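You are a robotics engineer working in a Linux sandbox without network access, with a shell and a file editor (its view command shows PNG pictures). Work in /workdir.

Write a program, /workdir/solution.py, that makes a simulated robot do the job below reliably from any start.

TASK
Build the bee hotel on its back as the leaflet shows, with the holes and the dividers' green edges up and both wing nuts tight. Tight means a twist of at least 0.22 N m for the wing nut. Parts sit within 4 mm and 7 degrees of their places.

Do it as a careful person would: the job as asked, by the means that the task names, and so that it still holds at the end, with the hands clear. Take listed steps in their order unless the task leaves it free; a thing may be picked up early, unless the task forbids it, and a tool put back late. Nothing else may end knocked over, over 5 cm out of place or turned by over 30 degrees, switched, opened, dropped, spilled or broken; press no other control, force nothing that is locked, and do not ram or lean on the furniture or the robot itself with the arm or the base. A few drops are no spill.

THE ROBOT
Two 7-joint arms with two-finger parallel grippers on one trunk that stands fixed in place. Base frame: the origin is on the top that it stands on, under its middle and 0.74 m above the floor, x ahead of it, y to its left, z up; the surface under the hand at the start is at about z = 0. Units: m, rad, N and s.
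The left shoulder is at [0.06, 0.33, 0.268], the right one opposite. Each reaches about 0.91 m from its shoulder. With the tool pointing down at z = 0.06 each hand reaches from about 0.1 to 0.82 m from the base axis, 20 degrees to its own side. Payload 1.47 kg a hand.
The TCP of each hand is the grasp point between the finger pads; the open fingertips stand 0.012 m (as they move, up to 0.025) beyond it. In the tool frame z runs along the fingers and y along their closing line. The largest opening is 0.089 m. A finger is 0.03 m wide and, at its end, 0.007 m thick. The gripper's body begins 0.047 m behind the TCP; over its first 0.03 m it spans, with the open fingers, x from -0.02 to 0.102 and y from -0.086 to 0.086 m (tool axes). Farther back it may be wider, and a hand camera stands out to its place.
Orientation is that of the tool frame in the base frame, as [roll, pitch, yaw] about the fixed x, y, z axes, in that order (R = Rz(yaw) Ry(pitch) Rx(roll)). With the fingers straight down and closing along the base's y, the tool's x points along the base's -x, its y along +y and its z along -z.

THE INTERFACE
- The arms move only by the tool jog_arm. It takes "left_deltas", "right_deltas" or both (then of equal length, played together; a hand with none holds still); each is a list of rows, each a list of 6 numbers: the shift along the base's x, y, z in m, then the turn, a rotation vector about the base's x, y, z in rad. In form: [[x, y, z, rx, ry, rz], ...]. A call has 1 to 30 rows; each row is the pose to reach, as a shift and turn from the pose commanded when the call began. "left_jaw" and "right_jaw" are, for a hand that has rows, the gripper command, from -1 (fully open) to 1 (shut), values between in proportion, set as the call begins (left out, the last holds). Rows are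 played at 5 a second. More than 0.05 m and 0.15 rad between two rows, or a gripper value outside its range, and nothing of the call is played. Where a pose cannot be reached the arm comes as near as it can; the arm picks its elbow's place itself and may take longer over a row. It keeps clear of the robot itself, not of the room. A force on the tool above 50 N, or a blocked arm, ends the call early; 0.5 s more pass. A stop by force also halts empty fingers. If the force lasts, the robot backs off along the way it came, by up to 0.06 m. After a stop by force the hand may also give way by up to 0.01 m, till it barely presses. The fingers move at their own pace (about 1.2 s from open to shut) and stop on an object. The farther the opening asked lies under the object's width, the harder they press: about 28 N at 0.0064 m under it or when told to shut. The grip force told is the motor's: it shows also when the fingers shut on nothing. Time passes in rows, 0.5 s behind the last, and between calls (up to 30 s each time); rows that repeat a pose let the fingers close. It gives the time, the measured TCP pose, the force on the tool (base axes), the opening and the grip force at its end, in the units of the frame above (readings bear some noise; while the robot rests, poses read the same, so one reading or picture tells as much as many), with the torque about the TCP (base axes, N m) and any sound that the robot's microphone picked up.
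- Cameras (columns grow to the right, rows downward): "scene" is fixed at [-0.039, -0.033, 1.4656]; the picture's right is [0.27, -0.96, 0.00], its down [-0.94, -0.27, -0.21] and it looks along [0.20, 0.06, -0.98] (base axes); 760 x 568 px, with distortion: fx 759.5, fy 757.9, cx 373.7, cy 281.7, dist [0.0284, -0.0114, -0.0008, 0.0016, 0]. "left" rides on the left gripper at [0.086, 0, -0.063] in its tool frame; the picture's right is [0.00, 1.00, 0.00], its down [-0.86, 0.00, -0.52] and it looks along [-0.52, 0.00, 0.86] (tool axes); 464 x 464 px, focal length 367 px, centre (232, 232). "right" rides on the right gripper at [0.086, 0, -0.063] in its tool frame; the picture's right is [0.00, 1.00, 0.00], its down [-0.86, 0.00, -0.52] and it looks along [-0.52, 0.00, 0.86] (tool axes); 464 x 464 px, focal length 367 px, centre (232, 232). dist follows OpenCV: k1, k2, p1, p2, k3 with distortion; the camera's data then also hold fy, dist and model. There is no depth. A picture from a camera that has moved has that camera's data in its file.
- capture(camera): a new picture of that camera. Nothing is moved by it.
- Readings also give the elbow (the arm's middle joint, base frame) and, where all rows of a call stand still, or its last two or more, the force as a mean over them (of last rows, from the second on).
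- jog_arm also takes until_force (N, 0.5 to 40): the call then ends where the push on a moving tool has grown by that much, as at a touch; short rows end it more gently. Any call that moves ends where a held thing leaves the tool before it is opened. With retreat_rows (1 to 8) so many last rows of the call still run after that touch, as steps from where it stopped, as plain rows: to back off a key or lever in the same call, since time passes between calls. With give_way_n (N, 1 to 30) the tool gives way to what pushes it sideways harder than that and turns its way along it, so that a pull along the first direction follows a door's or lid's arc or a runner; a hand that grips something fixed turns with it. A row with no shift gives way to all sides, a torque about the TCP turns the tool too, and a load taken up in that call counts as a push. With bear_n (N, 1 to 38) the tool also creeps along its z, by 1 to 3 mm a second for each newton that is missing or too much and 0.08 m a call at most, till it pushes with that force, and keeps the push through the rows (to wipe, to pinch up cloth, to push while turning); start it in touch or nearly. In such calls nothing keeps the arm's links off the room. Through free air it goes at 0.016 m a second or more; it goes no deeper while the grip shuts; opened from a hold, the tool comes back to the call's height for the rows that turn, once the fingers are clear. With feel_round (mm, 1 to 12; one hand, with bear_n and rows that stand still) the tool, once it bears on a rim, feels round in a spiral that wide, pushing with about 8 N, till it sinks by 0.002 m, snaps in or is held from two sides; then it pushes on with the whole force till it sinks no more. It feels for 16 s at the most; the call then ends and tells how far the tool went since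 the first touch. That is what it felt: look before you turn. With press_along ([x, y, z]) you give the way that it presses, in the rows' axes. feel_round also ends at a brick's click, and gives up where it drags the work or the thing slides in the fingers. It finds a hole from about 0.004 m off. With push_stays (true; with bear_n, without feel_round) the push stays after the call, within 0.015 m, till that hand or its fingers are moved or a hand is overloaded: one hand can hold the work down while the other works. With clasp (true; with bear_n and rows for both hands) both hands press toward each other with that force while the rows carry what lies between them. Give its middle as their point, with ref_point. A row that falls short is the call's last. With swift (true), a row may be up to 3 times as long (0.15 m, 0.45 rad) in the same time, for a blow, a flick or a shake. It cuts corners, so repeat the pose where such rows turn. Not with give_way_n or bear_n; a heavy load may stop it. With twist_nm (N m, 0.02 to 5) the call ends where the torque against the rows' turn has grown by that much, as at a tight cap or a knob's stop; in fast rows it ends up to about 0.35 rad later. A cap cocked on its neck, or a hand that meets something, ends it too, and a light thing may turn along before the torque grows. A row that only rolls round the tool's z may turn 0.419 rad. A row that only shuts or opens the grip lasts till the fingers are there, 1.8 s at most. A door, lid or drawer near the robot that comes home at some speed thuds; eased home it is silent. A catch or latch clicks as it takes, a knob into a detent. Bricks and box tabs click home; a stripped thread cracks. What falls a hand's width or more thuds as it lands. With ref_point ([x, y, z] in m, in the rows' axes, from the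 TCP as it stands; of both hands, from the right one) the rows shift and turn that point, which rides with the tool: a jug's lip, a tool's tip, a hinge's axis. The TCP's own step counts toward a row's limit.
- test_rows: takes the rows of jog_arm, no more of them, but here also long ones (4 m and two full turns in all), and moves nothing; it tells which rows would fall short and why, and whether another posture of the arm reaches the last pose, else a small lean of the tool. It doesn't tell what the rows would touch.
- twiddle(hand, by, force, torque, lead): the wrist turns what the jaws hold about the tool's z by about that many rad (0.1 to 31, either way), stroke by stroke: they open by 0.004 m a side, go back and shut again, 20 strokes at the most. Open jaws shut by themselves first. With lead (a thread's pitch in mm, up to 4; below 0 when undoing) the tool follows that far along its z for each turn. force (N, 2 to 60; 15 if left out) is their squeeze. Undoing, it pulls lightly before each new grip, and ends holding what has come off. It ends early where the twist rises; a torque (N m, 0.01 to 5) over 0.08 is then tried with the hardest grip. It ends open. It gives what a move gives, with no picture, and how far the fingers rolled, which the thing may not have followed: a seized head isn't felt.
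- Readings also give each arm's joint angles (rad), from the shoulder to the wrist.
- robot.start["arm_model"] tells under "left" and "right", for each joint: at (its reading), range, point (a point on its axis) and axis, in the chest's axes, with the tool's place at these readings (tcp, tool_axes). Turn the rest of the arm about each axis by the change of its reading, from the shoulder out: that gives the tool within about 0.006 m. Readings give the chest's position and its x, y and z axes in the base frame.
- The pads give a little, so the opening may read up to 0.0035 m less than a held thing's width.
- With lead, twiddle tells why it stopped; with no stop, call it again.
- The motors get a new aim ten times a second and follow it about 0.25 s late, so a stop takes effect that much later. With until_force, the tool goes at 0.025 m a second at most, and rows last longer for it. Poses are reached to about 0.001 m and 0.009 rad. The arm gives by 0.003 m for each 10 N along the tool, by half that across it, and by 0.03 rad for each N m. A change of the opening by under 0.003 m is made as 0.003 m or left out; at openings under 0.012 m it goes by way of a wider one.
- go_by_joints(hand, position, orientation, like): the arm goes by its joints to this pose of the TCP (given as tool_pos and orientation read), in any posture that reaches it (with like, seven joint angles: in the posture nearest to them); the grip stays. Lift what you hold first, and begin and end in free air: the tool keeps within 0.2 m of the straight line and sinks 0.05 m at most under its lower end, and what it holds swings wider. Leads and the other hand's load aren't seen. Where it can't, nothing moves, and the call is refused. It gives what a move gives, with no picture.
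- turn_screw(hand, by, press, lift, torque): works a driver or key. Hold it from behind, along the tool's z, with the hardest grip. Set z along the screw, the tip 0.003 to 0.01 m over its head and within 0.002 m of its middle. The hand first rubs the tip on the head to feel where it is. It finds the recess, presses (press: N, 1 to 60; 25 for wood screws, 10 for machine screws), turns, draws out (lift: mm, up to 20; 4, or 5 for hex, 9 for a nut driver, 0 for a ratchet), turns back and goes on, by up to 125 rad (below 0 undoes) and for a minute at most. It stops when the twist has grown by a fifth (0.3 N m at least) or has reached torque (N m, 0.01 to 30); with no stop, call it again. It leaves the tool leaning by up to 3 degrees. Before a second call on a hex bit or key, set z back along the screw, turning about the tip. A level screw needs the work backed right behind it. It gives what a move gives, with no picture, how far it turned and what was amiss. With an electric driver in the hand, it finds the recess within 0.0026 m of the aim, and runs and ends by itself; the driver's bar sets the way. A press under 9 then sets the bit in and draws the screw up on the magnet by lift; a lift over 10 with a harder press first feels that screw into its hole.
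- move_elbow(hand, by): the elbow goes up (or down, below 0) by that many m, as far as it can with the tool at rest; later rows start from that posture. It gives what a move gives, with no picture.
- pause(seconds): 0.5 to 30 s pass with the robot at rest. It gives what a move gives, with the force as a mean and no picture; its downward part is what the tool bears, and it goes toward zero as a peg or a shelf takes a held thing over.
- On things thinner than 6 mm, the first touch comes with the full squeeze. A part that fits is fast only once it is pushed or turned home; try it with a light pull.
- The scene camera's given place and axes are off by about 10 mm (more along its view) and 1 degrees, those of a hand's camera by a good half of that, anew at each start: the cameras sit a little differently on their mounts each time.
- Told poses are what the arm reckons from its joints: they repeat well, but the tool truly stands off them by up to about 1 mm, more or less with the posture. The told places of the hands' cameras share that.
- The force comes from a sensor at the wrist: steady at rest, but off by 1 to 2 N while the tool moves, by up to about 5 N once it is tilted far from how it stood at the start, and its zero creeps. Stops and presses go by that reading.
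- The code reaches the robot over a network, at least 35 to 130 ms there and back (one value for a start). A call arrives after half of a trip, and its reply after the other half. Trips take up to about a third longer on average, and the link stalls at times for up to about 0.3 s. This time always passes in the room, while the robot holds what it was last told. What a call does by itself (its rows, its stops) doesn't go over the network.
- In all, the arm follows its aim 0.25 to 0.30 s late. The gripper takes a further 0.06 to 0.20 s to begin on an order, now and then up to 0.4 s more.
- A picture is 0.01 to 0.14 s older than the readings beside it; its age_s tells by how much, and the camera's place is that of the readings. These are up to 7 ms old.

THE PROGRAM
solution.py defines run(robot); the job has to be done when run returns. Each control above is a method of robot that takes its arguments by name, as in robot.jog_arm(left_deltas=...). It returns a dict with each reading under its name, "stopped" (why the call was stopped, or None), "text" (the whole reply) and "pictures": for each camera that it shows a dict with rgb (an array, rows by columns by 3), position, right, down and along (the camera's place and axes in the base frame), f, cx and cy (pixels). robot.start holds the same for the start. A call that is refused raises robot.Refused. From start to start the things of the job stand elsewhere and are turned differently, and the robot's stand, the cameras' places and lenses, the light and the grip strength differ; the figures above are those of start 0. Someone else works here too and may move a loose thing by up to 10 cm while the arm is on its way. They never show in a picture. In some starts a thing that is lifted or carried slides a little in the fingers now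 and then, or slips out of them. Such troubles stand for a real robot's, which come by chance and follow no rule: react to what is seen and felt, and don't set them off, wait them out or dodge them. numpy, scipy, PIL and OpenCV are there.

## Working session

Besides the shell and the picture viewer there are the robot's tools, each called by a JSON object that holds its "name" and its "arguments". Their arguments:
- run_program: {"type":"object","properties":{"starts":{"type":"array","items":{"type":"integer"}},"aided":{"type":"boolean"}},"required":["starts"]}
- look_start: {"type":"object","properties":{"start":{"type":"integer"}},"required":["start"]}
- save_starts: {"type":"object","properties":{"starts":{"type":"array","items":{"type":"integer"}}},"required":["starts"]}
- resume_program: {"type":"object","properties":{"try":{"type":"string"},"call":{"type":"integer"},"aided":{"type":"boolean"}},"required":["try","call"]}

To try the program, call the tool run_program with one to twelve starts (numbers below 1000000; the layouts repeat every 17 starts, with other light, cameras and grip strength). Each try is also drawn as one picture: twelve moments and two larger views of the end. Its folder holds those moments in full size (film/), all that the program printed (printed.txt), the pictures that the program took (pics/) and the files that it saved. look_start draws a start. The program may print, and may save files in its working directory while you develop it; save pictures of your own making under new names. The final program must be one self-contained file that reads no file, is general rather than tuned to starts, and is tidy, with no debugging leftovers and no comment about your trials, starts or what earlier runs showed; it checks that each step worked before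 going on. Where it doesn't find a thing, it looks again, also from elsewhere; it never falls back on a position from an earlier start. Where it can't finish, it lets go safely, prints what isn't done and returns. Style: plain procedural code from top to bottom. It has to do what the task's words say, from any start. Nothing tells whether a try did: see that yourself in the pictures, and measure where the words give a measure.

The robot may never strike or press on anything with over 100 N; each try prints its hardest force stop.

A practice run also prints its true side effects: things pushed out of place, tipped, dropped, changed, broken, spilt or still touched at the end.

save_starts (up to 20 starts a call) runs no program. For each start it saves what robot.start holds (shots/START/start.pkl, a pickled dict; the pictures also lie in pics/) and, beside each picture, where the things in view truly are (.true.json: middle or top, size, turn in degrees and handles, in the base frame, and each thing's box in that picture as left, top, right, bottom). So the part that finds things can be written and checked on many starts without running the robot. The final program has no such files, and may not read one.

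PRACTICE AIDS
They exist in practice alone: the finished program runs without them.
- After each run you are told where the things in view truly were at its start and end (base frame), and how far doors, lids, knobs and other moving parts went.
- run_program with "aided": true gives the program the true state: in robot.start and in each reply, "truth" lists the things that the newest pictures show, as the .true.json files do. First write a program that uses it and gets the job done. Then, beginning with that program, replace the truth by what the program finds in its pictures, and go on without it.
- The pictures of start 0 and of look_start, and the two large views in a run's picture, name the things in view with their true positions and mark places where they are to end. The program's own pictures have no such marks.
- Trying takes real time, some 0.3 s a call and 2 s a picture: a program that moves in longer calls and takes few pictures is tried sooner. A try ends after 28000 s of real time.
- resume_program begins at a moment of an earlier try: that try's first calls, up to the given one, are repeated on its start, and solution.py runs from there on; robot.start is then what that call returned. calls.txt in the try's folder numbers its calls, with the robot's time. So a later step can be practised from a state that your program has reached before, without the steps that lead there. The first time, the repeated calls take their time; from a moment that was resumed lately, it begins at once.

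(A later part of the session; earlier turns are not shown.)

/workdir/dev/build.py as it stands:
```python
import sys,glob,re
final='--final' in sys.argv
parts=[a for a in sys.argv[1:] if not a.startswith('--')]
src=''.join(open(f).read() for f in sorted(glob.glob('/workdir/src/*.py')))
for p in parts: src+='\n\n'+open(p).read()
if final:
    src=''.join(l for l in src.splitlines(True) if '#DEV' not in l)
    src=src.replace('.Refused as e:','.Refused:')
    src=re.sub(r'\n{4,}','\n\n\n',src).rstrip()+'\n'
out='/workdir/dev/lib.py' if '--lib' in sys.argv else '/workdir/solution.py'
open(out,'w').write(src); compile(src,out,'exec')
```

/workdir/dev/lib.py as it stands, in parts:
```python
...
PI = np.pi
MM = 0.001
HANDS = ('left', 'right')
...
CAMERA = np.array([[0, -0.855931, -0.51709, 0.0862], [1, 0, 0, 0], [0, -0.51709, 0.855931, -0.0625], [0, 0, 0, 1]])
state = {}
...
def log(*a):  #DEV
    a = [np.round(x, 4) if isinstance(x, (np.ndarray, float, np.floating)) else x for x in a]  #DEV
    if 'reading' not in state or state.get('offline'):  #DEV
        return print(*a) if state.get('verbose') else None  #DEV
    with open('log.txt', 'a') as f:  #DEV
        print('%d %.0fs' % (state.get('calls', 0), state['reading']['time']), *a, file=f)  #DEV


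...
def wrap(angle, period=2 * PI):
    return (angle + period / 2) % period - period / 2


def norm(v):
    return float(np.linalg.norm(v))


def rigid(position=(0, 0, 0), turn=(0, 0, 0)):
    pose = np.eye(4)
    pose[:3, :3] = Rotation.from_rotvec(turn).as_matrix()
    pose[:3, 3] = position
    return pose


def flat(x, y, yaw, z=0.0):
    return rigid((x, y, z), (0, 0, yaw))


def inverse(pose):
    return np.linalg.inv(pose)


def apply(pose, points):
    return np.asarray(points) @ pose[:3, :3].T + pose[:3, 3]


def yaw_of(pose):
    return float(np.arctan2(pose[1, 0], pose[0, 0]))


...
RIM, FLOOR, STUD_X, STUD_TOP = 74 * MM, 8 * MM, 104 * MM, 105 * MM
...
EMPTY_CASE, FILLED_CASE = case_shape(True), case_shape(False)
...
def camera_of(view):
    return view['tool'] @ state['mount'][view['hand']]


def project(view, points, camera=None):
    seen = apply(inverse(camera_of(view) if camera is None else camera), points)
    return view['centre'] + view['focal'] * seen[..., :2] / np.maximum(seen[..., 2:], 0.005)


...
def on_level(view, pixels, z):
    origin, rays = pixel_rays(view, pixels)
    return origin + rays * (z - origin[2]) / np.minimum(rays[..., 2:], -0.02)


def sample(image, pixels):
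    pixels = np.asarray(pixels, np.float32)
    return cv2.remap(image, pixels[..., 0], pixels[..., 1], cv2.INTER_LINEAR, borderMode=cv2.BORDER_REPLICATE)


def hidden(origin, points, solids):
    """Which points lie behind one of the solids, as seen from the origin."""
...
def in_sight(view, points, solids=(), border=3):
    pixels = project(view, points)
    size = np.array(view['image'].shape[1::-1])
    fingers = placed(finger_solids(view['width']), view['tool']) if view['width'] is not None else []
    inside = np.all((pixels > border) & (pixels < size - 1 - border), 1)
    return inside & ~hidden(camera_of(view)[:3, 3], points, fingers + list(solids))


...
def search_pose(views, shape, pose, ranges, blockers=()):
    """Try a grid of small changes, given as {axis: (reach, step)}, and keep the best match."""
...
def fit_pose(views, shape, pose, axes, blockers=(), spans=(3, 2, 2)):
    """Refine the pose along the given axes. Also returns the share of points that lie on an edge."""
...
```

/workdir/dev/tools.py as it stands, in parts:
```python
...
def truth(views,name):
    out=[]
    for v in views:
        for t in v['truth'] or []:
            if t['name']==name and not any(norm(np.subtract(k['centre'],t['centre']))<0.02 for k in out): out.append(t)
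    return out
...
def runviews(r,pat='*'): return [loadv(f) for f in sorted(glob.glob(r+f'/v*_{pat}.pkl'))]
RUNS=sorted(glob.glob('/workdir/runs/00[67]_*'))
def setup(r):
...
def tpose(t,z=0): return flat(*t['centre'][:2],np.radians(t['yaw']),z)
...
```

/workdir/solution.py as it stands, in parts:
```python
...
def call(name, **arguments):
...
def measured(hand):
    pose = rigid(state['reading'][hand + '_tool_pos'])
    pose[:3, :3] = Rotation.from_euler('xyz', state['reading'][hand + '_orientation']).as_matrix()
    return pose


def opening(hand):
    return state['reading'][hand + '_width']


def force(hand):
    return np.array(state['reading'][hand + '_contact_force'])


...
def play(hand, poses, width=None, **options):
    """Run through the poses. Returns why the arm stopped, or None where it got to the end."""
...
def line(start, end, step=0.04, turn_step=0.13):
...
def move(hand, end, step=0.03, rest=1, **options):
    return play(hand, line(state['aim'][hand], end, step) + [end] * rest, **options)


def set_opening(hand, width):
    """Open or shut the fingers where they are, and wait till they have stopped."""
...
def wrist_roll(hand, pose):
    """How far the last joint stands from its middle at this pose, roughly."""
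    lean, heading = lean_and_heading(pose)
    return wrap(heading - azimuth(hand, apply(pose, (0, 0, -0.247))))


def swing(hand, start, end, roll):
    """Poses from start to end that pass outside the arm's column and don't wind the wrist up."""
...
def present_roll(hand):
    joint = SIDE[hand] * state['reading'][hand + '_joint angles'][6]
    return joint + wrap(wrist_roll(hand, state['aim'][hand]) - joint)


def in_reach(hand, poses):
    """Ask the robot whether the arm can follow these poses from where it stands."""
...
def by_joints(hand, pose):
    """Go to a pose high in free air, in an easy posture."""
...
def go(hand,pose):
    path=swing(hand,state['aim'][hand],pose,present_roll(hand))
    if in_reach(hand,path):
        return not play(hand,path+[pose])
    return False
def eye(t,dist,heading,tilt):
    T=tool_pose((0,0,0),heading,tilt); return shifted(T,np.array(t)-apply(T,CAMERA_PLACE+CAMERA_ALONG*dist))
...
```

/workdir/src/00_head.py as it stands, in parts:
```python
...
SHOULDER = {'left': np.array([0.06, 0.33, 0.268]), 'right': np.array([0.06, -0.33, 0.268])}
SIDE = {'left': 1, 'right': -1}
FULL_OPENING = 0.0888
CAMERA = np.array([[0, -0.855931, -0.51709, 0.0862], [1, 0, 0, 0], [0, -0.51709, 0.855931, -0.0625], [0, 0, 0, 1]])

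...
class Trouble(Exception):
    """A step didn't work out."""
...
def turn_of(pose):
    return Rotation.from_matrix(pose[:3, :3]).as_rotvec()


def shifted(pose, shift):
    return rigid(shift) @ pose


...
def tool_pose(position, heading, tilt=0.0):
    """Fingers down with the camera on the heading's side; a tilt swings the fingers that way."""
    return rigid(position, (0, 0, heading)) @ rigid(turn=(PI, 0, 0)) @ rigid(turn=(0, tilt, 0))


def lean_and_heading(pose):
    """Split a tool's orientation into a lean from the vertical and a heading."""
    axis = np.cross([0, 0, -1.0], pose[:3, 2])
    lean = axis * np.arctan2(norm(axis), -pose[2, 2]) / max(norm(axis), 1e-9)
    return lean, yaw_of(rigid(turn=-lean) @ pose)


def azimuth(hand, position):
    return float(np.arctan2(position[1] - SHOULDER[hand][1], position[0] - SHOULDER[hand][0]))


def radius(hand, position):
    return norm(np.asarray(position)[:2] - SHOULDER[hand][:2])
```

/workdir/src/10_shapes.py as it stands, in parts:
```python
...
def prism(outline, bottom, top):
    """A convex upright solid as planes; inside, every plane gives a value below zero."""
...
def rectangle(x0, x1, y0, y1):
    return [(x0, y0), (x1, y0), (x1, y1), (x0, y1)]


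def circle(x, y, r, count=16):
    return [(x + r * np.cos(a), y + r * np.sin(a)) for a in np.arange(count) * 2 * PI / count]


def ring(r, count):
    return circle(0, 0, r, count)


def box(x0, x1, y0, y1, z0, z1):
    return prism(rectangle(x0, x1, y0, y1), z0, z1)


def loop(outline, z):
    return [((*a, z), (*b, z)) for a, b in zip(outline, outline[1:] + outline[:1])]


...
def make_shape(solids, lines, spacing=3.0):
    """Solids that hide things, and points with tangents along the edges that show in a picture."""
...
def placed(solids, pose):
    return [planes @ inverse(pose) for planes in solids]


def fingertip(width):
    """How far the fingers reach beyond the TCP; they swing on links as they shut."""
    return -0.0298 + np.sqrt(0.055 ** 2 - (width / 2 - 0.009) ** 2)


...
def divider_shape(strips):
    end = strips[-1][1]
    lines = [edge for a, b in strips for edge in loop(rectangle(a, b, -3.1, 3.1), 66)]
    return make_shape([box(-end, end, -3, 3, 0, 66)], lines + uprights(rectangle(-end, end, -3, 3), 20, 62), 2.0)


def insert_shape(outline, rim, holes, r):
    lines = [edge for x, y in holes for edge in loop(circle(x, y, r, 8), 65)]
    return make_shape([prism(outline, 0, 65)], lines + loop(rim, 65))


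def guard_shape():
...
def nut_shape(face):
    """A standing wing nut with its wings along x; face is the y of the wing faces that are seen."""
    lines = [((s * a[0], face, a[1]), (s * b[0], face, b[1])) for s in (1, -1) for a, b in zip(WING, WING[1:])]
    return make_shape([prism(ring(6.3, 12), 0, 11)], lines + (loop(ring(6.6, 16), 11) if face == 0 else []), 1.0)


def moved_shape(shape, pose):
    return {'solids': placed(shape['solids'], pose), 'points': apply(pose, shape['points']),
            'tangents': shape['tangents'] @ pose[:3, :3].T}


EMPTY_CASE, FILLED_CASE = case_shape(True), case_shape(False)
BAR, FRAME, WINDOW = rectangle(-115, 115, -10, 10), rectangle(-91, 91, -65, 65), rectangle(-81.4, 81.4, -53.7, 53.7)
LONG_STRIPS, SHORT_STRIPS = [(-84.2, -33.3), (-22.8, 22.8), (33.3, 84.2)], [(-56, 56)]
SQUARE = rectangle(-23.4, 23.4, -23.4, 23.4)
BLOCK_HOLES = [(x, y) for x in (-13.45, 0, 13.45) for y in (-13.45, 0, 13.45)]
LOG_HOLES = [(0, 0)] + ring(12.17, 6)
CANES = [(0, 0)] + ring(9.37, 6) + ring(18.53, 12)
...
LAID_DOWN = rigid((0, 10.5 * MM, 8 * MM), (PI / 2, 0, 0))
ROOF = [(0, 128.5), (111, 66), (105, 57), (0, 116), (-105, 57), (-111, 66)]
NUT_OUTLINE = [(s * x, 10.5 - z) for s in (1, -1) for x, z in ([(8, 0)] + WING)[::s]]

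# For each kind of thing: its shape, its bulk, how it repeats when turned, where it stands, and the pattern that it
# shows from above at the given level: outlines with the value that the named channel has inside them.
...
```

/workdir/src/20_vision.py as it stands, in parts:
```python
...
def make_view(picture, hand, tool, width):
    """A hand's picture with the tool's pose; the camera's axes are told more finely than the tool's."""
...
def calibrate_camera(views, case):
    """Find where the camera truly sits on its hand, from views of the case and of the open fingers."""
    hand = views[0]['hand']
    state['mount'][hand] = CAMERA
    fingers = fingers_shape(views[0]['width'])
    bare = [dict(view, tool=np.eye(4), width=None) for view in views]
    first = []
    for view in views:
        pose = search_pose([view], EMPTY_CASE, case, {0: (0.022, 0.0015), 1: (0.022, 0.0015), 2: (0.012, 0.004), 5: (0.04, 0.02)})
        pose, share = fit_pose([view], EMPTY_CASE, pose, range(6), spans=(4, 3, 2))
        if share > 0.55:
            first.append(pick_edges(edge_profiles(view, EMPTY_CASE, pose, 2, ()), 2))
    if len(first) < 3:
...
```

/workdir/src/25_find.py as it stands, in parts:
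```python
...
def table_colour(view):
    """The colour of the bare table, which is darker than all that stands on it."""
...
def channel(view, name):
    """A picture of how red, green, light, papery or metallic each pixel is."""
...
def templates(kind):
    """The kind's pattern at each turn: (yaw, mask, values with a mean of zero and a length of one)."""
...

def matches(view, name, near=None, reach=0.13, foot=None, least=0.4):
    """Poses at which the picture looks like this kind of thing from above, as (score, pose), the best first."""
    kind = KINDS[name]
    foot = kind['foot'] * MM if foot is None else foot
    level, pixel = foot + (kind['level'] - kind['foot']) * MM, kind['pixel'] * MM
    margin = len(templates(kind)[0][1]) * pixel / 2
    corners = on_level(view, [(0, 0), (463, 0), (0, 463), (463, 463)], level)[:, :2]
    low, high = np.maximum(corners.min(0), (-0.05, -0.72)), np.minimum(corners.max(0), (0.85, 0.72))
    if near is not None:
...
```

```bash
cd /workdir; python3 - <<'E'
s=open('src/10_shapes.py').read()
i=s.index("# For each kind of thing")
s=s[:i]+'''
def kind_of(shape, size, period, channel, level, pixel, turns, pattern, least, foot=0, bulk=None):
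    """size: length, width and height. period: the turn after which it looks the same. foot: the height it stands at.
    pattern: outlines, seen from above at the given level, with the value that the channel has inside them.
    least: the match of the pattern and the share of edges from which on it counts as seen."""
    x, y, z = size[0] / 2, size[1] / 2, size[2]
    hull = make_shape([], loop(rectangle(-x, x, -y, y), 0) + loop(rectangle(-x, x, -y, y), z), 10)['points']
    return {'shape': shape, 'hull': hull, 'height': z * MM, 'period': period, 'channel': channel, 'level': level * MM,
            'pixel': pixel, 'turns': turns, 'pattern': pattern, 'least': least, 'foot': foot * MM,
            'bulk': [box(-x, x, -y, y, 0, z)] if bulk is None else bulk}


def holes(centres, r, value=0):
    return [(circle(x, y, r), value) for x, y in centres]


KINDS = {
    'case': kind_of(FILLED_CASE, (230, 130, 105), 2 * PI, 'red', 78, 4, 60,
                    [(rectangle(-125, 125, -65, 145), 0), (ROOF, 1)], (0.6, 0.7),
                    bulk=FILLED_CASE['solids'] + [box(-93, 93, -65, 65, 0, 74)]),
    'leaflet': kind_of(None, (430, 210, 275), 2 * PI, 'paper', 0, 5, 120,
                       [(rectangle(-240, 240, -30, 20), 0), (rectangle(-213, 213, 0, 20), 1)], (0.6, 0),
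                       bulk=[np.vstack([box(-215, 215, -5, 210, 0, 275), [0, -0.81, 0.587, -0.008]])]),
    'guard': kind_of(guard_shape(), (230, 130, 20), PI, 'green', 9, 3, 36,
                     [(rectangle(-125, 125, -78, 78), 0), (FRAME, 1), (WINDOW, 0), (BAR, 1)], (0.65, 0.8),
                     bulk=[prism(FRAME, 0, 6), prism(BAR, 6, 20)]),
    'long divider': kind_of(divider_shape(LONG_STRIPS), (168, 6, 66), PI, 'green', 66, 2, 72,
                            [(rectangle(-100, 100, -13, 13), 0)] + [(rectangle(*s, -4, 4), 1) for s in LONG_STRIPS],
                            (0.83, 0.75), foot=6),
    'short divider': kind_of(divider_shape(SHORT_STRIPS), (112, 6, 66), PI, 'green', 66, 2, 72,
                             [(rectangle(-84, 84, -13, 13), 0), (rectangle(-56, 56, -4, 4), 1)], (0.86, 0.75), foot=6),
    'block': kind_of(insert_shape(SQUARE, SQUARE, BLOCK_HOLES, 3.47), (47, 47, 65), PI / 2, 'light', 65, 1.25, 12,
                     [(ring(22.8, 24), 1)] + holes(BLOCK_HOLES, 3.5), (0.6, 0.87)),
    'log': kind_of(insert_shape(ROUND, ring(21.24, 36), LOG_HOLES, 3.78), (40, 40, 65), PI / 3, 'light', 65, 1.25, 8,
                   [(ring(24, 24), 0), (ring(21.3, 24), 1)] + holes(LOG_HOLES, 3.8), (0.6, 0.87),
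                   bulk=[prism(ROUND, 0, 65)]),
    'cane bundle': kind_of(insert_shape(ROUND, [], CANES, 3.09), (40, 40, 65), PI / 3, 'light', 65, 1.25, 12,
                           [(ring(22, 24), 0.5)] + holes(CANES, 4.7, 1) + holes(CANES, 3), (0.45, 0.87),
                           bulk=[prism(ROUND, 0, 65)]),
    'lying nut': kind_of(moved_shape(nut_shape(1), LAID_DOWN), (38, 22, 16), 2 * PI, 'metal', 9, 1.5, 30,
                         [(ring(27, 24), 0), (NUT_OUTLINE, 1)], (0.6, 0.85)),
    'standing nut': kind_of(nut_shape(0), (38, 16, 21), PI, 'metal', 12, 1.5, 15,
                            [(ring(27, 24), 0), (rectangle(-18, 18, -4, 4), 1), (ring(7, 12), 1)], (0.4, 0.75)),
}
DIVIDERS, INSERTS = ('long divider', 'short divider'), ('block', 'log', 'cane bundle')
NUTS = ('lying nut', 'standing nut')


'''
s=s.replace("SQUARE = rectangle(-23.4, 23.4, -23.4, 23.4)","SQUARE, ROUND = rectangle(-23.4, 23.4, -23.4, 23.4), ring(23.5, 16)")
s=s.replace("def insert_shape(outline, rim, holes, r):\n    lines = [edge for x, y in holes for","def insert_shape(outline, rim, centres, r):\n    lines = [edge for x, y in centres for")
open('src/10_shapes.py','w').write(s)

s=open('src/25_find.py').read()
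i=s.index("def matches")
s=s[:i]+'''def matches(view, name, near, reach, foot):
    """Poses at which the picture looks like this kind of thing from above, as (score, pose), the best first."""
    kind = KINDS[name]
    level, pixel = foot + kind['level'], kind['pixel'] * MM
    blur = max(0.3, 0.4 * pixel * view['focal'] / (camera_of(view)[2, 3] - level))
    picture = cv2.GaussianBlur(channel(view, kind['channel']), (0, 0), blur)
    margin = len(templates(kind)[0][1]) * pixel / 2
    centre, extent = ((0.38, 0), (0.42, 0.68)) if near is None else (near[:2], reach + margin)
    spots = on_level(view, np.argwhere(picture[::2, ::2] > 0.7)[:, ::-1] * 2, level)[:, :2]
    spots = spots[np.all(np.abs(spots - centre) < extent, 1)]
    if len(spots) < 6:
        return []
    xs, ys = (np.arange(low - 0.03, high + 0.03, pixel) for low, high in zip(spots.min(0), spots.max(0)))
    grid = np.stack(np.meshgrid(xs, ys, [level]), -1)[:, :, 0]
    coarse = grid[::4, ::4]
    seen = in_sight(view, coarse.reshape(-1, 3)).reshape(coarse.shape[:2]).astype(np.float32)
    plan = (sample(picture, project(view, grid)) * cv2.resize(seen, grid.shape[1::-1])).astype(np.float32)

    def correlate(a, b):
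        return cv2.filter2D(a, -1, b, borderType=cv2.BORDER_CONSTANT)

    best, yaws = np.full(plan.shape, -1.0), np.zeros(plan.shape)
    for yaw, mask, values in templates(kind):
        if yaw == 0 or len(kind['pattern'][0][0]) == 4:
            spread = correlate(plan * plan, mask) - correlate(plan, mask) ** 2 / mask.sum()
            spread = np.sqrt(np.maximum(spread, 0) + mask.sum() * 0.07 ** 2)
        score = correlate(plan, values) / spread
        yaws[score > best] = yaw
        best = np.maximum(best, score)
    if near is not None:
        best[np.linalg.norm(grid[..., :2] - centre, axis=2) > reach] = -1
    found = []
    while best.max() > kind['least'][0] and len(found) < 6:
        at = np.unravel_index(best.argmax(), best.shape)
        found.append((float(best[at]), flat(*grid[at][:2], yaws[at], foot)))
        best[np.linalg.norm(grid - grid[at], axis=2) < 0.028] = -1
    return found


def things(*names):
    return [thing for thing in state['things'] if thing['kind'] in names]


def bulk_of(some):
    return [solid for thing in some for solid in placed(KINDS[thing['kind']]['bulk'], thing['pose'])]


def forget(thing):
    state['things'] = [other for other in state['things'] if other is not thing]


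def recognise(view, name, near=None, reach=0.13, foot=None):
    """Where things of this kind stand in the picture, by their pattern and then by their edges."""
    kind, found = KINDS[name], []
    screens = bulk_of(things(*({'case', 'leaflet', 'guard'} - {name}))) if foot is None and name != 'case' else []
    for score, pose in matches(view, name, near, reach, kind['foot'] if foot is None else foot):
        if hidden(camera_of(view)[:3, 3], apply(pose, [(0, 0, kind['level'])]), screens)[0]:
            continue
        step = kind['pixel'] * MM / 2
        pose = search_pose([view], kind['shape'], pose, {0: (6 * step, step), 1: (6 * step, step), 5: (0.075, 0.015)})
        pose, share = fit_pose([view], kind['shape'], pose, (0, 1, 5), screens)
        log('     seen', name, score, share, pose[:2, 3], yaw_of(pose))  #DEV
        if share > kind['least'][1] and all(norm((pose - other)[:2, 3]) > 0.02 for other in found):
            found.append(pose)
    return found


def nearest_turn(pose, like, period):
    """The same place, turned by whole periods to be nearest to a known pose."""
    turn = yaw_of(inverse(pose) @ like)
    return pose @ flat(0, 0, turn - wrap(turn, period))


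def note(view, names, near=None, reach=0.13):
    """Enter what the picture shows in the list of loose things. Returns the things that were seen."""
    seen = []
    for name in names:
        for pose in recognise(view, name, near, reach):
            same = [thing for thing in things(*(NUTS if name in NUTS else [name]))
                    if name in ('case', 'guard', 'long divider') or norm((thing['pose'] - pose)[:2, 3]) < 0.025]
            if not same:
                same = [{'kind': name, 'pose': pose}]
                state['things'] += same
            if not any(thing is same[0] for thing in seen):
                same[0].update(kind=name, pose=nearest_turn(pose, same[0]['pose'], KINDS[name]['period']))
                seen.append(same[0])
    return seen


def note_leaflet(views):
    """The leaflet leans away from the robot; take the lower edge above which most paper is seen."""
    sheet = np.array([(x, 0.587 * s, 0.81 * s) for x in np.linspace(-0.2, 0.2, 21) for s in np.linspace(0.02, 0.3, 10)])
    beside = np.array([(x, 0.587 * s, 0.81 * s) for x in (-0.24, -0.23, 0.23, 0.24) for s in np.linspace(0.02, 0.3, 20)])
    papers = [channel(view, 'paper') for view in views]

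    def paper_at(points):
        values = [sample(paper, project(view, points)[None])[0][in_sight(view, points)] for view, paper in zip(views, papers)]
        return np.concatenate(values + [[0]]).mean()

    poses = [pose for view in views for _, pose in matches(view, 'leaflet', np.array([0.55, 0]), 0.35, 0)
             if abs(wrap(yaw_of(pose) + PI / 2)) < 0.6]
    scores = [paper_at(apply(pose, sheet)) - paper_at(apply(pose, beside)) for pose in poses]
    log('   leaflet', [(round(s, 2), np.round(p[:2, 3], 3)) for s, p in zip(scores, poses)])  #DEV
    if poses and max(scores) > 0.2:
        state['things'] = [thing for thing in state['things'] if thing['kind'] != 'leaflet']
        state['things'].append({'kind': 'leaflet', 'pose': poses[int(np.argmax(scores))]})


'''
open('src/25_find.py','w').write(s)
E
cat > tmp/o.py <<'E'
import sys; sys.path.insert(0,'/workdir/dev')
from tools import *
NAMES={'case':'hotel case','guard':'mesh guard','long divider':0,'short divider':0,'block':'drilled block','log':'drilled log','cane bundle':0,'lying nut':'wing nut','leaflet':0,'standing nut':0}
def tp(k,t):
    p=tpose(t,KINDS[k]['foot'])
    return p@rigid((0,-.031,0)) if k=='case' else p@rigid((0,-.096,0)) if k=='leaflet' else p
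for r in RUNS:
    setup(r); vs=runviews(r,'survey'); allv=runviews(r)
    state['cast']={}; state['things']=[]
    for h in HANDS:
        state['cast'][h]=np.median([(lambda t:t/t.mean())(table_colour(v)) for v in vs if v['hand']==h],0)
    t0=time.time()
    m=state['mount']; state['mount']={h:CAMERA for h in HANDS}
    print(r[-6:],'uncal case',[len(recognise(v,'case')) for v in vs]); state['mount']=m
    note_leaflet(vs)
    for names in (['case','guard'],DIVIDERS+INSERTS+('lying nut',)):
        for v in vs: note(v,names)
    out=[]
    for k,n in NAMES.items():
        ts=[tp(k,t) for t in truth(allv,n or k)]
        for th in things(k):
            d=min([norm((th['pose']-t)[:2,3]) for t in ts]+[9])
            if d>.003: out.append(('off',k,round(d,3),th['pose'][:2,3].round(2)))
        for t in ts:
            if min([norm((th['pose']-t)[:2,3]) for th in things(k)]+[9])>.02: out.append(('missed',k,t[:2,3].round(2)))
    print('  ',round(time.time()-t0),out,flush=True)
E
python3 dev/build.py --lib; time python3 tmp/o.py
```

```text
start0 uncal case [0, 0, 0, 0, 0, 0, 0, 0]
   16 [('missed', 'case', array([0.38, 0.05])), ('off', 'short divider', 0.048, array([0.32, 0.38])), ('off', 'leaflet', 0.011, array([0.56, 0.15]))]
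start1 uncal case [0, 0, 1, 0, 0, 0, 1, 1]
   17 []
start2 uncal case [0, 0, 0, 0, 0, 0, 0, 0]
   18 [('missed', 'case', array([ 0.33, -0.08])), ('off', 'leaflet', 0.005, array([ 0.55, -0.07]))]
start3 uncal case [0, 0, 0, 0, 0, 0, 0, 0]
   17 [('missed', 'case', array([0.37, 0.06])), ('off', 'leaflet', 0.008, array([0.56, 0.19]))]
start4 uncal case [0, 0, 0, 1, 0, 0, 1, 1]
   17 [('off', 'short divider', 0.003, array([0.24, 0.35])), ('off', 'short divider', 0.003, array([0.28, 0.35])), ('off', 'leaflet', 0.009, array([0.55, 0.06]))]
start5 uncal case [0, 0, 0, 0, 0, 0, 0, 0]
   16 []
start6 uncal case [0, 0, 0, 1, 0, 0, 0, 0]
   16 [('off', 'leaflet', 0.004, array([0.56, 0.14]))]
start7 uncal case [0, 0, 0, 0, 0, 0, 0, 0]
   17 []
start8 uncal case [0, 0, 0, 0, 0, 0, 0, 0]
   16 [('off', 'leaflet', 0.004, array([0.49, 0.07]))]
real	2m31.284s
user	2m39.782s
sys	0m0.536s
```

```bash
cd /workdir; python3 - <<'E'
s=open('src/25_find.py').read()
s=s.replace("np.arange(low - 0.03, high + 0.03, pixel)","np.arange(low - margin, high + margin, pixel)")
s=s.replace("""    screens = bulk_of(things(*({'case', 'leaflet', 'guard'} - {name}))) if foot is None and name != 'case' else []
""","""    larger = {'case', 'leaflet', 'guard', 'long divider'} - {name} if foot is None and name != 'case' else ()
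    screens = bulk_of(things(*larger))
""")
s=s.replace("apply(pose, [(0, 0, kind['level'])])","apply(pose, [(0, 0, kind['level'] - 3 * MM)])")
open('src/25_find.py','w').write(s)
s=open('tmp/o.py').read()
s=s.replace("(['case','guard'],DIVIDERS+INSERTS+('lying nut',))","(['case','guard','long divider'],('short divider',))").replace("for k,n in NAMES.items():","for k,n in list(NAMES.items())[:4]:")
open('tmp/o.py','w').write(s)
E
python3 dev/build.py --lib; time python3 tmp/o.py
```

```text
start0 uncal case [0, 0, 1, 0, 0, 0, 1, 0]
   16 []
start1 uncal case [0, 0, 1, 1, 0, 0, 1, 1]
   18 []
start2 uncal case [0, 0, 1, 0, 0, 0, 1, 1]
   20 []
start3 uncal case [0, 0, 1, 0, 0, 0, 1, 0]
   17 []
start4 uncal case [0, 0, 0, 1, 0, 0, 1, 1]
   17 [('off', 'short divider', 0.003, array([0.24, 0.35])), ('off', 'short divider', 0.003, array([0.28, 0.35]))]
start5 uncal case [0, 0, 0, 0, 0, 0, 0, 1]
   16 []
start6 uncal case [0, 0, 0, 1, 0, 0, 0, 0]
   16 []
start7 uncal case [0, 0, 0, 0, 0, 0, 0, 0]
   18 []
start8 uncal case [0, 0, 0, 0, 0, 0, 0, 0]
   17 []
real	2m35.102s
user	2m44.288s
sys	0m0.319s
```

```bash
cd /workdir; cat > src/40_plan.py <<'E'
# ---------------------------------------------------------------- keeping clear

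def lattice(xs, ys, zs):
    return np.stack(np.meshgrid(xs, ys, zs), -1).reshape(-1, 3) * MM


def hand_points(width):
    """Points on the outside of the hand, in the tool's frame."""
    half, tip = width / 2 / MM, fingertip(width) / MM
    parts = [lattice(np.linspace(20, 102, 8), np.linspace(-28, 28, 5), [-47]), lattice([102], [-28, 0, 28], [-65, -85, -105]),
             lattice([-20, 20], np.linspace(-50, 50, 7), [-47]), lattice([-40, 40], [-55, 0, 55], [-77, -110, -150])]
    for s in (1, -1):
        parts += [lattice(np.linspace(-15.5, 15.5, 4), [s * half, s * (half + 8)], [tip, tip - 11]),
                  lattice(np.linspace(-17.5, 17.5, 4), s * (half + np.array([10, 20])), [tip - 22]),
                  lattice(np.linspace(-17.5, 17.5, 4), [s * (half + 36)], np.linspace(tip - 34, -75, 5))]
    parts += [np.array([(x, y, z) for x, y in ring(r, 10)]) * MM for r, z in ((48, -190), (70, -240), (70, -290))]
    return np.vstack(parts)


def held_points():
    held = state['held']
    return apply(held['grip'], KINDS[held['kind']]['hull']) if held else np.zeros((0, 3))


def obstacles(*left_out):
    posts = [prism(circle(0, 0, 62, 12), 0, 90), prism(circle(0, 0, 35, 8), 0, 900)]
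    posts += [prism(circle(60, y, r, 12), 0, z) for y in (330, -330) for r, z in ((64, 15), (50, 300))]
    return posts + state['rack'] + bulk_of([t for t in state['things'] if not any(t is other for other in left_out)])


def clearance(poses, points, solids):
    """The least room between the solids and points that ride through these poses."""
    cloud = np.vstack([apply(pose, points) for pose in poses])
    return min(float((cloud @ planes[:, :3].T + planes[:, 3]).max(1).min()) for planes in solids)


def backed_off(pose, distance):
    """Back along the fingers, or straight up where the hand lies nearly level."""
    return shifted(pose, -pose[:3, 2] * distance if pose[2, 2] < -0.8 else (0, 0, distance))


def route(hand, goal):
    """A way to the goal on which the hand and its load touch nothing, or None."""
    start, solids = state['aim'][hand], obstacles()
    points = np.vstack([hand_points(opening(hand)), held_points()])
    room = min(0.03, clearance([start], points, solids), clearance([goal], points, solids)) - 2 * MM
    for height, inward in ((0, 0), (0.2, 0), (0.27, 0), (0.33, 0), (0.3, 0.15)):
        ends = [backed_off(pose, max(0, height - pose[2, 3])) for pose in (start, goal)]
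        middle = swing(hand, *ends, present_roll(hand))
        bows = np.sin(np.linspace(0, PI, len(middle) + 1)[1:]) * inward
        middle = [shifted(pose, (-min(bow, max(0, pose[0, 3] - 0.36)), 0, 0)) for pose, bow in zip(middle, bows)]
        poses = [start]
        for pose in [ends[0]] + middle + [goal]:
            if not np.allclose(pose, poses[-1], atol=1e-6):
                poses += line(poses[-1], pose, 0.049, 0.148)
        halves = [line(a, b, 1, 9)[0] @ np.eye(4) for a, b in []] + [p for a, b in zip(poses, poses[1:]) for p in line(a, b, 0.02)]
        if clearance([start] + halves, points, solids) >= room:
            return poses[1:] + [goal]
    return None


def awkwardness(hand, pose):
    """A rough measure of how hard this pose is for the arm."""
    distance = radius(hand, apply(pose, (0, 0, -0.247)))
    return (25 * max(0, 0.235 - distance) + 12 * max(0, distance - 0.6) + 0.1 * wrist_roll(hand, pose) ** 2
            + 2 * max(0, abs(wrist_roll(hand, pose)) - 2.3))


def park(hand):
    """Take the arm out of the other's way, beside the table."""
    spot = tool_pose((0.25, 0.70 * SIDE[hand], 0.33), 1.1 * SIDE[hand])
    if norm((state['aim'][hand] - spot)[:3, 3]) > 0.03:
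        rise(hand)
        poses = route(hand, spot)
        if not (poses and in_reach(hand, poses) and not play(hand, poses)) and not by_joints(hand, spot):
            raise Trouble('the %s arm cannot get out of the way' % hand)


def rise(hand):
    if state['aim'][hand][2, 3] < 0.25:
        move(hand, backed_off(state['aim'][hand], 0.26 - state['aim'][hand][2, 3]), rest=0)


def go_to_best(options, tries=10):
    """Options are (cost, hand, poses, anything). Goes to the first pose of the cheapest one whose poses can all be
    reached, and returns that option; None where there is none."""
    options = sorted(options, key=lambda option: option[0])[:tries]
    for second_round in (False, True):
        for option in options:
            _, hand, stations, _ = option
            park(OTHER[hand])
            ready = tool_pose((0.36, 0.25 * SIDE[hand], 0.36), 0)
            if second_round and norm((state['aim'][hand] - ready)[:3, 3]) > 0.01:
                rise(hand)
                by_joints(hand, ready)
            poses = route(hand, stations[0])
            onward = [pose for a, b in zip(stations, stations[1:]) for pose in line(a, b)]
            if poses is None:  #DEV
                log('   no route', hand, stations[0][:3, 3])  #DEV
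            if poses and in_reach(hand, poses + onward):
                stopped = play(hand, poses)
                if not stopped:
                    return option
                if state['held']:
                    check_hold(hand)
    return None


def check_hold(hand):
    if opening(hand) < state['held']['width'] - 4 * MM:
        raise Trouble('the %s has slipped out of the fingers' % state['held']['kind'])


# ---------------------------------------------------------------- looking

def look(hand):
    reply = call('capture', camera=hand)
    view = make_view(reply['pictures'][hand], hand, measured(hand), opening(hand))
    pickle.dump(dict(P=reply['pictures'][hand], truth=reply.get('truth'), tool=measured(hand), width=opening(hand), hand=hand, mount=state['mount'], cast=state['cast'], things=state['things'], held=state['held']), open('v%03d_%s.pkl' % (state['calls'], hand), 'wb'))  #DEV
    return view


def facing(point, distance, heading, tilt):
    """The tool pose from which the camera looks at a point."""
    pose = tool_pose((0, 0, 0), heading, tilt)
    return shifted(pose, np.asarray(point) - apply(pose @ CAMERA, (0, 0, distance)))


def views_from(hand, poses):
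    """Pictures from those of the poses that can be reached."""
    park(OTHER[hand])
    for pose in poses:
        way = route(hand, pose)
        if way and in_reach(hand, way) and not play(hand, way, width=FULL_OPENING):
            yield look(hand)


def survey_poses(hand, places):
    return [tool_pose((x, y * SIDE[hand], z), heading * SIDE[hand], tilt) for x, y, z, heading, tilt in places]


FIRST_LOOKS = [(0.36, 0.42, 0.38, 0.2, 0.15), (0.46, 0.36, 0.38, 0, 0.45), (0.45, 0.08, 0.38, -0.2, 0.45),
               (0.34, 0.12, 0.38, -0.3, 0.1)]
MORE_LOOKS = [(0.2, 0.02, 0.33, -1.4, 0.35), (0.3, 0.2, 0.3, -0.9, 0.2), (0.26, 0.5, 0.33, 0.9, 0.2),
              (0.45, 0.5, 0.35, 1.2, 0.4), (0.55, 0.36, 0.38, 0, 0.6), (0.42, 0.2, 0.35, 1.3, 0.3),
              (0.36, -0.05, 0.36, -2.2, 0.3)]


def note_all(views, names):
    for group in (('case', 'guard', 'long divider'), ('short divider',) + INSERTS + NUTS):
        for view in views:
            note(view, [name for name in group if name in names])


def take_stock():
    """Look over the table with both hands, check each camera on the case, and list what is there."""
    for hand in sorted(HANDS, key=lambda hand: -abs(measured(hand)[1, 3])):
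        if not by_joints(hand, tool_pose((0.25, 0.70 * SIDE[hand], 0.33), 1.1 * SIDE[hand])):
            park(hand)
    views, case = [], None
    for hand in ('right', 'left'):
        own = list(views_from(hand, survey_poses(hand, FIRST_LOOKS)))
        state['cast'][hand] = np.median([colour / colour.mean() for colour in map(table_colour, own)], 0)
        for view in own:
            view.pop('balanced', None)
        views += own
        note_leaflet(views)
        for attempt in range(3):
            found = [match for view in own for match in matches(view, 'case', None, 0, 0)]
            guess = max(found, key=lambda match: match[0])[1] if found and (case is None or attempt) else case
            try:
                if guess is None:
                    raise Trouble('the case is nowhere to be seen')
                middle = apply(guess, (0, 0.016, 0.073))
                rounds = [facing(middle, distance, azimuth(hand, middle) + turn, tilt) for distance, turn, tilt in
                          ((0.27, -2, 0), (0.26, -0.7, 0.5), (0.27, 0, 0), (0.38, 0.7, 0.1), (0.27, 2, 0))]
                case = calibrate_camera(list(views_from(hand, rounds[::-SIDE[hand]])), guess)
                break
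            except Trouble as trouble:
                log('   trouble', trouble)  #DEV
                if attempt == 2:
                    raise
                own = list(views_from(hand, survey_poses(hand, MORE_LOOKS if attempt else FIRST_LOOKS)))
    note_leaflet(views)
    state['things'].append({'kind': 'case', 'pose': case})
    note_all(views, ('guard', 'lying nut') + DIVIDERS + INSERTS)
    state['rack'] = [placed([box(-48, 48, -20, 20, -6, 18)], thing['pose'])[0] for thing in things(*DIVIDERS)]
    log('stock', [(t['kind'], np.round(t['pose'][:2, 3], 3).tolist()) for t in state['things']])  #DEV


def search_for(names, near=None):
    """Look around, first where it was last, till a thing of one of these kinds is known."""
    first = min(HANDS, key=lambda hand: abs(state['aim'][hand][1, 3] if near is None else near[1] - SHOULDER[hand][1]))
    if near is not None:
        spot = (near[0], near[1], 0.04)
        rounds = [(first, [facing(spot, 0.36, azimuth(first, spot) + turn, tilt) for turn, tilt in ((0, 0.3), (1.5, 0.1), (-1.5, 0.1))])]
    else:
        rounds = []
    rounds += [(hand, survey_poses(hand, places)) for places in (FIRST_LOOKS, MORE_LOOKS) for hand in (first, OTHER[first])]
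    for hand, poses in rounds:
        for view in views_from(hand, poses):
            note_all([view], names)
            if things(*names):
                return
    raise Trouble('no %s is to be seen' % names[0])


E
python3 - <<'E'
s=open('/workdir/src/40_plan.py').read()
s=s.replace("""        halves = [line(a, b, 1, 9)[0] @ np.eye(4) for a, b in []] + [p for a, b in zip(poses, poses[1:]) for p in line(a, b, 0.02)]
        if clearance([start] + halves, points, solids) >= room:""","""        finely = [pose for a, b in zip(poses, poses[1:]) for pose in line(a, b, 0.02)]
        if clearance([start] + finely, points, solids) >= room:""")
open('/workdir/src/40_plan.py','w').write(s)
s=open('/workdir/src/00_head.py').read()
s=s.replace("SIDE = {'left': 1, 'right': -1}\n","SIDE = {'left': 1, 'right': -1}\nOTHER = {'left': 'right', 'right': 'left'}\n")
open('/workdir/src/00_head.py','w').write(s)
s=open('/workdir/src/20_vision.py').read()
s=s.replace("""    hand = views[0]['hand']
    state['mount'][hand] = CAMERA
""","""    if len(views) < 3:
        raise Trouble('the case cannot be seen from enough sides')
    hand = views[0]['hand']
    state['mount'][hand] = CAMERA
""")
open('/workdir/src/20_vision.py','w').write(s)
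E
cat > src/50_parts.py <<'E'
# ---------------------------------------------------------------- picking up

def grip_at(point, heading, tilt, width):
    """The tool pose that has the middle of the fingertips at this point once they are shut to this width."""
    return tool_pose(np.array(point) * MM, heading, tilt) @ rigid((0, 0, -fingertip(width)))


def grips_for(name):
    """The width of the part between the fingers, the opening to come with, and (cost, tool pose in its frame)."""
    tilts = (0, -0.2, -0.35, -0.5, 0.2, 0.35)
    if name in DIVIDERS:
        offset = 28 if name == 'short divider' else 0
        return 6 * MM, 20 * MM, [(3 * abs(tilt), grip_at((offset * np.cos(heading), 0, 47), heading, tilt, 6 * MM))
                                 for heading in (0, PI) for tilt in (0, -0.2, -0.35)]
    if name == 'guard':
        return 20 * MM, 38 * MM, [(0, grip_at((25 * np.cos(heading), 0, 7.5), heading, 0, 20 * MM)) for heading in (0, PI)]
    if name in INSERTS:
        headings = np.arange(0, 2 * PI - 0.01, PI / 2 if name == 'block' else PI / 6)
        return 47 * MM, 62 * MM, [(2 * abs(tilt), grip_at((0, 0, 52), heading, tilt, 47 * MM))
                                  for heading in headings for tilt in tilts]
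    if name == 'standing nut':
        return 38 * MM, 52 * MM, [(0, grip_at((0, 0, 7), heading, 0, 38 * MM)) for heading in (PI / 2, -PI / 2)]
    return 38 * MM, 52 * MM, [(2 * abs(tilt), grip_at((0, -5 - 9 * np.sin(tilt) * np.sign(heading), 1.5 + 15 * abs(np.sin(tilt))), heading, tilt, 38 * MM))
                              for heading in (PI / 2, -PI / 2) for tilt in (0, -0.2, -0.35)]


def crowding(room):
    return 0.15 * max(0, 12 * MM - room) / MM


def grasp_options(thing, grips, gap, then=lambda pose: []):
    options, solids, points = [], obstacles(thing), hand_points(gap)
    for cost, grip in grips:
        pose = thing['pose'] @ grip
        hover = backed_off(pose, 0.085)
        room = clearance(line(hover, pose, 0.012) + then(pose), points, solids)
        if thing['kind'] in DIVIDERS or room > 1 * MM:
            for hand in HANDS:
                far_side = abs(state['aim'][hand][1, 3]) > 0.65
                total = cost + crowding(room) + awkwardness(hand, pose) + 0.4 * far_side + thing_bias(hand)
                options.append((total, hand, [hover, pose] + then(pose), grip))
    return options


def thing_bias(hand):
    return 0.5 * awkwardness(hand, tool_pose(case_pose()[:3, 3], azimuth(hand, case_pose()[:3, 3])))


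def case_pose():
    return things('case')[0]['pose']


def descend(hand, end, steps, limit):
    """Go straight to the end pose till something is touched. steps: (till this far from the end, row length)."""
    start, poses = state['aim'][hand], []
    total = norm((end - start)[:3, 3])
    for left, step in steps:
        if left < total:
            stop = shifted(end, (start - end)[:3, 3] * left / total)
            poses += line(poses[-1] if poses else start, stop, step)
    return play(hand, poses + [end], until_force=limit)


def pick_up(thing, grips=None, then=lambda pose: []):
    """Grip the thing and lift it a little. Returns the hand that holds it."""
    name = thing['kind']
    width, gap, usual = grips_for(name)
    for _ in range(3):
        option = go_to_best(grasp_options(thing, grips or usual, gap, then))
        if option is None:
            raise Trouble('the %s cannot be reached' % name)
        _, hand, _, grip = option
        log('pick', name, hand, 'cost', option[0], 'at', thing['pose'][:2, 3], 'lean', norm(lean_and_heading(grip)[0]))  #DEV
        if opening(hand) < gap:
            set_opening(hand, FULL_OPENING)
        before, view = thing['pose'], look(hand)
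        names = INSERTS if name in INSERTS else NUTS if name in NUTS else [name]
        if not any(thing is seen for seen in note(view, names, before[:3, 3])) or thing['kind'] != name:
            if thing['kind'] == name:
                forget(thing)
            raise Trouble('the %s is not where it was' % name)
        change = inverse(before) @ thing['pose']
        if norm(change[:3, 3]) < 0.012 and abs(yaw_of(change)) < 0.15:
            break
    pose = thing['pose'] @ grip
    move(hand, backed_off(pose, 0.045), width=gap, rest=2)
    set_opening(hand, gap)
    if descend(hand, pose, [(0, 0.004)], 6):
        raise Trouble('the fingers met something on their way to the %s' % name)
    view = look(hand)
    now, share = fit_pose([view], KINDS[name]['shape'], thing['pose'], (0, 1, 5), spans=(6, 4, 2))
    log('   at grip', share, (inverse(thing['pose']) @ now)[:2, 3] / MM, yaw_of(inverse(thing['pose']) @ now))  #DEV
    if share < 0.45:
        raise Trouble('the %s is not between the fingers' % name)
    held_width = set_opening(hand, 0)
    log('   width', held_width, 'force', force(hand))  #DEV
    if not -4.5 * MM < held_width - width < 2.5 * MM:
        raise Trouble('the grip on the %s is not as it should be' % name)
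    grip = inverse(measured(hand)) @ now
    grip[1, 3] = 0
    forget(thing)
    state['held'] = {'kind': name, 'grip': grip, 'width': held_width, 'hand': hand}
    lifted = shifted(state['aim'][hand], (0, 0, 0.03))
    play(hand, line(state['aim'][hand], lifted, 0.008) + line(lifted, backed_off(lifted, 0.05), 0.02))
    check_hold(hand)
    return hand


def measure_grip(view):
    """Find how the held part now sits in the fingers."""
    held = state['held']
    shape = KINDS[held['kind']]['shape']
    before = view['tool'] @ held['grip']
    axes = (0, 1, 2, 4) if held['kind'] in DIVIDERS else range(6)
    pose, share = fit_pose([view], shape, before, axes, spans=(6, 4, 3, 2, 2))
    change = inverse(before) @ pose
    log('   in hand', share, change[:3, 3] / MM, np.degrees(turn_of(change)), 'width', view['width'], true_miss(held['kind'], pose))  #DEV
    if share < 0.5:
        raise Trouble('the %s does not sit in the fingers as it should' % held['kind'])
    held['grip'] = inverse(view['tool']) @ pose
    return pose


def true_miss(name, pose):  #DEV
    key = {'lying nut': 'wing nut', 'standing nut': 'wing nut', 'case': 'hotel case'}.get(name, name)  #DEV
    mid = apply(pose, {'case': (0, 0.031, 0.0525)}.get(name, (0, 0, KINDS[name]['height'] / 2)))  #DEV
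    ts = [t for t in state.get('truth') or [] if key in t['name']]  #DEV
    if not ts: return ''  #DEV
    t = min(ts, key=lambda t: norm(t['centre'] - mid))  #DEV
    return 'TRUE %s yaw %.1f tilt %s' % (np.round((t['centre'] - mid) / MM, 1), np.degrees(wrap(np.radians(t['yaw']) - yaw_of(pose), KINDS[name]['period'])), t['tilt'])  #DEV


# ---------------------------------------------------------------- putting into the case

def measure_case(view, blockers=(), reach=0.004):
    """Follow the case in a close view. Returns whether it was seen there."""
    shape = FILLED_CASE if state['done'] else EMPTY_CASE
    case = things('case')[0]
    blockers = list(blockers) + [solid for name, place in state['done']
                                 for solid in placed(KINDS[name]['bulk'], case['pose'] @ place)]
    pose = search_pose([view], shape, case['pose'], {0: (reach, MM), 1: (reach, MM), 5: (5 * reach, 0.01)}, blockers)
    pose, share = fit_pose([view], shape, pose, (0, 1, 5), blockers)
    change = inverse(case['pose']) @ pose
    log('   case', share, change[:2, 3] / MM, np.degrees(yaw_of(change)), true_miss('case', pose))  #DEV
    if share > 0.55:
        case['pose'] = pose
    return share > 0.55


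def find_case_again(hand):
    """Step back with whatever is in the hand and look for the case as a whole."""
    middle = apply(case_pose(), (0, 0.016, 0.073))
    for turn in (0, 1.2, -1.2):
        if go_to_best([(0, hand, [facing(middle, 0.4, azimuth(hand, middle) + turn, 0.15)], None)]):
            if note(look(hand), ['case']):
                return
    raise Trouble('the case is not where it was')


def aim_at(hand, place, height):
    """Bring the held part this high above its place in the case, going by a new picture of both."""
    for _ in range(3):
        view = look(hand)
        part = measure_grip(view)
        if not measure_case(view, placed(KINDS[state['held']['kind']]['bulk'], part), 0.008):
            return False
        goal = shifted(case_pose() @ place, (0, 0, height)) @ inverse(state['held']['grip'])
        goal = goal @ inverse(view['tool']) @ state['aim'][hand]
        change = inverse(state['aim'][hand]) @ goal
        move(hand, goal, step=0.012, rest=1)
        if norm(change[:3, 3]) < 0.012 and norm(turn_of(change)) < 0.03:
            return True
    return True


def place_options(hand, places, entry):
    """Each way round of each place, with the cost of the hand's pose there."""
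    held, options = state['held'], []
    period = KINDS[held['kind']]['period']
    tall = [solid for solid in FILLED_CASE['solids'] if solid[-2, 3] < -0.076]
    solids = obstacles(things('case')[0]) + placed(tall, case_pose())
    points = hand_points(held['width'] + 0.012)
    for place in places:
        for turn in np.arange(0, 2 * PI - 0.01, period):
            turned = place @ flat(0, 0, turn)
            pose = case_pose() @ turned @ inverse(held['grip'])
            if held['kind'] in INSERTS:
                pose = shifted(pose, (0, 0, RIM + 1.5 * MM - apply(pose, hand_points(held['width']))[:, 2].min()))
            hover = shifted(case_pose() @ turned, (0, 0, entry + 0.04)) @ inverse(held['grip'])
            room = clearance(line(hover, pose, 0.012), points, solids)
            if room > 1 * MM:
                options.append((crowding(room) + awkwardness(hand, pose), hand, [hover, pose], (place, turned)))
    return options


def put_in(hand, places):
    """Lower the held part into one of these places and let go. Returns the place."""
    name = state['held']['kind']
    for attempt in range(4):
        entry = (STUD_TOP - 6 * MM if name == 'guard' else RIM) - places[0][2, 3]
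        option = go_to_best(place_options(hand, places, entry))
        if option is None:
            raise Trouble('the place of the %s cannot be reached' % name)
        place, turned = option[3]
        log('put', name, 'cost', option[0], place[:2, 3])  #DEV
        if not aim_at(hand, turned, entry + 5 * MM):
            find_case_again(hand)
            continue
        start = state['aim'][hand]
        depth = entry + 5 * MM
        if name in INSERTS:
            depth = apply(start, hand_points(opening(hand)))[:, 2].min() - RIM - 1.5 * MM
        end = shifted(start, (0, 0, -depth - (0 if name in INSERTS else 1.5 * MM)))
        stopped = descend(hand, end, [(depth - 12 * MM, 1.5 * MM), (6 * MM, 5 * MM), (0, 1.5 * MM)], 6)
        short = measured(hand)[2, 3] - (start[2, 3] - depth)
        log('   down: short by', short / MM, 'force', force(hand))  #DEV
        check_hold(hand)
        if short < 2.5 * MM:
            let_go(hand)
            return place
        move(hand, shifted(start, (0, 0, 0.01)), step=0.012)
    raise Trouble('the %s does not go into its place' % name)


def let_go(hand, rise_by=0.085):
    set_opening(hand, state['held']['width'] + 0.014)
    state['held'] = None
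    start = state['aim'][hand]
    clear = shifted(start, (0, 0, 0.03))
    play(hand, line(start, clear, 0.012))
    move(hand, backed_off(clear, rise_by - 0.03), width=FULL_OPENING, rest=3)


def sits_in_place(view, name, place):
    pose = case_pose() @ place
    period, shape = KINDS[name]['period'], KINDS[name]['shape']
    pose = search_pose([view], shape, pose, {0: (0.004, MM), 1: (0.004, MM), 5: (0.06, 0.02)})
    pose, share = fit_pose([view], shape, pose, (0, 1, 5))
    change = inverse(case_pose() @ place) @ pose
    log('   sits', name, share, change[:2, 3] / MM, np.degrees(yaw_of(change)), true_miss(name, pose))  #DEV
    return share > 0.6 and norm(change[:3, 3]) < 3.5 * MM


def let_go_safely(hand):
    """Open the hand, after setting down what it may hold."""
    set_opening(hand, max(opening(hand), 0.006) + 0.014)
    state['held'] = None
    rise(hand)


def fit_part(name, places):
    """Fetch a part of this kind, put it in one of the places and see that it sits there."""
    last = None
    for _ in range(6):
        try:
            if not things(name):
                search_for([name], last)
            width, gap, grips = grips_for(name)
            thing = min(things(name), key=lambda t: min([o[0] for o in grasp_options(t, grips, gap)] + [99]))
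            last = thing['pose'][:3, 3]
            hand = pick_up(thing)
            place = put_in(hand, places)
            view = look(hand)
            measure_case(view, placed(KINDS[name]['bulk'], case_pose() @ place))
            if sits_in_place(view, name, place):
                state['done'].append((name, place))
                return place
            state['done'].append((name, place))  #DEV
            return place  #DEV
        except Trouble as trouble:
            log('TROUBLE', trouble)  #DEV
            for hand in HANDS:
                if abs(state['aim'][hand][1, 3]) < 0.65:
                    let_go_safely(hand)
    raise Trouble('the %s could not be fitted' % name)


E
cat > src/90_run.py <<'E'
# ---------------------------------------------------------------- the job

def cell(x, y, yaw=0.0):
    return flat(x * MM, y * MM, yaw, FLOOR)


STEPS = [('long divider', [cell(0, 0)]),
         ('short divider', [cell(-28, 0, PI / 2), cell(28, 0, PI / 2)]),
         ('block', [cell(-56, 28), cell(56, -28)]),
         ('log', [cell(-56, -28), cell(56, 28)]),
         ('cane bundle', [cell(0, 28), cell(0, -28)]),
         ('guard', [flat(0, 0, 0, RIM)])]


def begin(robot):
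    state.update(robot=robot, reading=robot.start, things=[], rack=[], done=[], held=None, cast={},
                 mount={hand: CAMERA for hand in HANDS})
    state['aim'] = {hand: measured(hand) for hand in HANDS}


def checkpoint():  #DEV
    pickle.dump({k: v for k, v in state.items() if k not in ('robot', 'reading')}, open('state%03d.pk' % state['calls'], 'wb'))  #DEV
    log('checkpoint', len(state['done']))  #DEV


def run(robot):
    begin(robot)
    try:
        take_stock()
        checkpoint()  #DEV
        for name, places in STEPS:
            free = list(places)
            while free:
                place = fit_part(name, free)
                free = [other for other in free if other is not place]
                checkpoint()  #DEV
    except Trouble as trouble:
        print('Not finished:', trouble)
    except Exception:  #DEV
        print(traceback.format_exc())  #DEV
    for hand in HANDS:
        park(hand)
E
python3 dev/build.py; wc -l solution.py
```

```text
1316 solution.py
```

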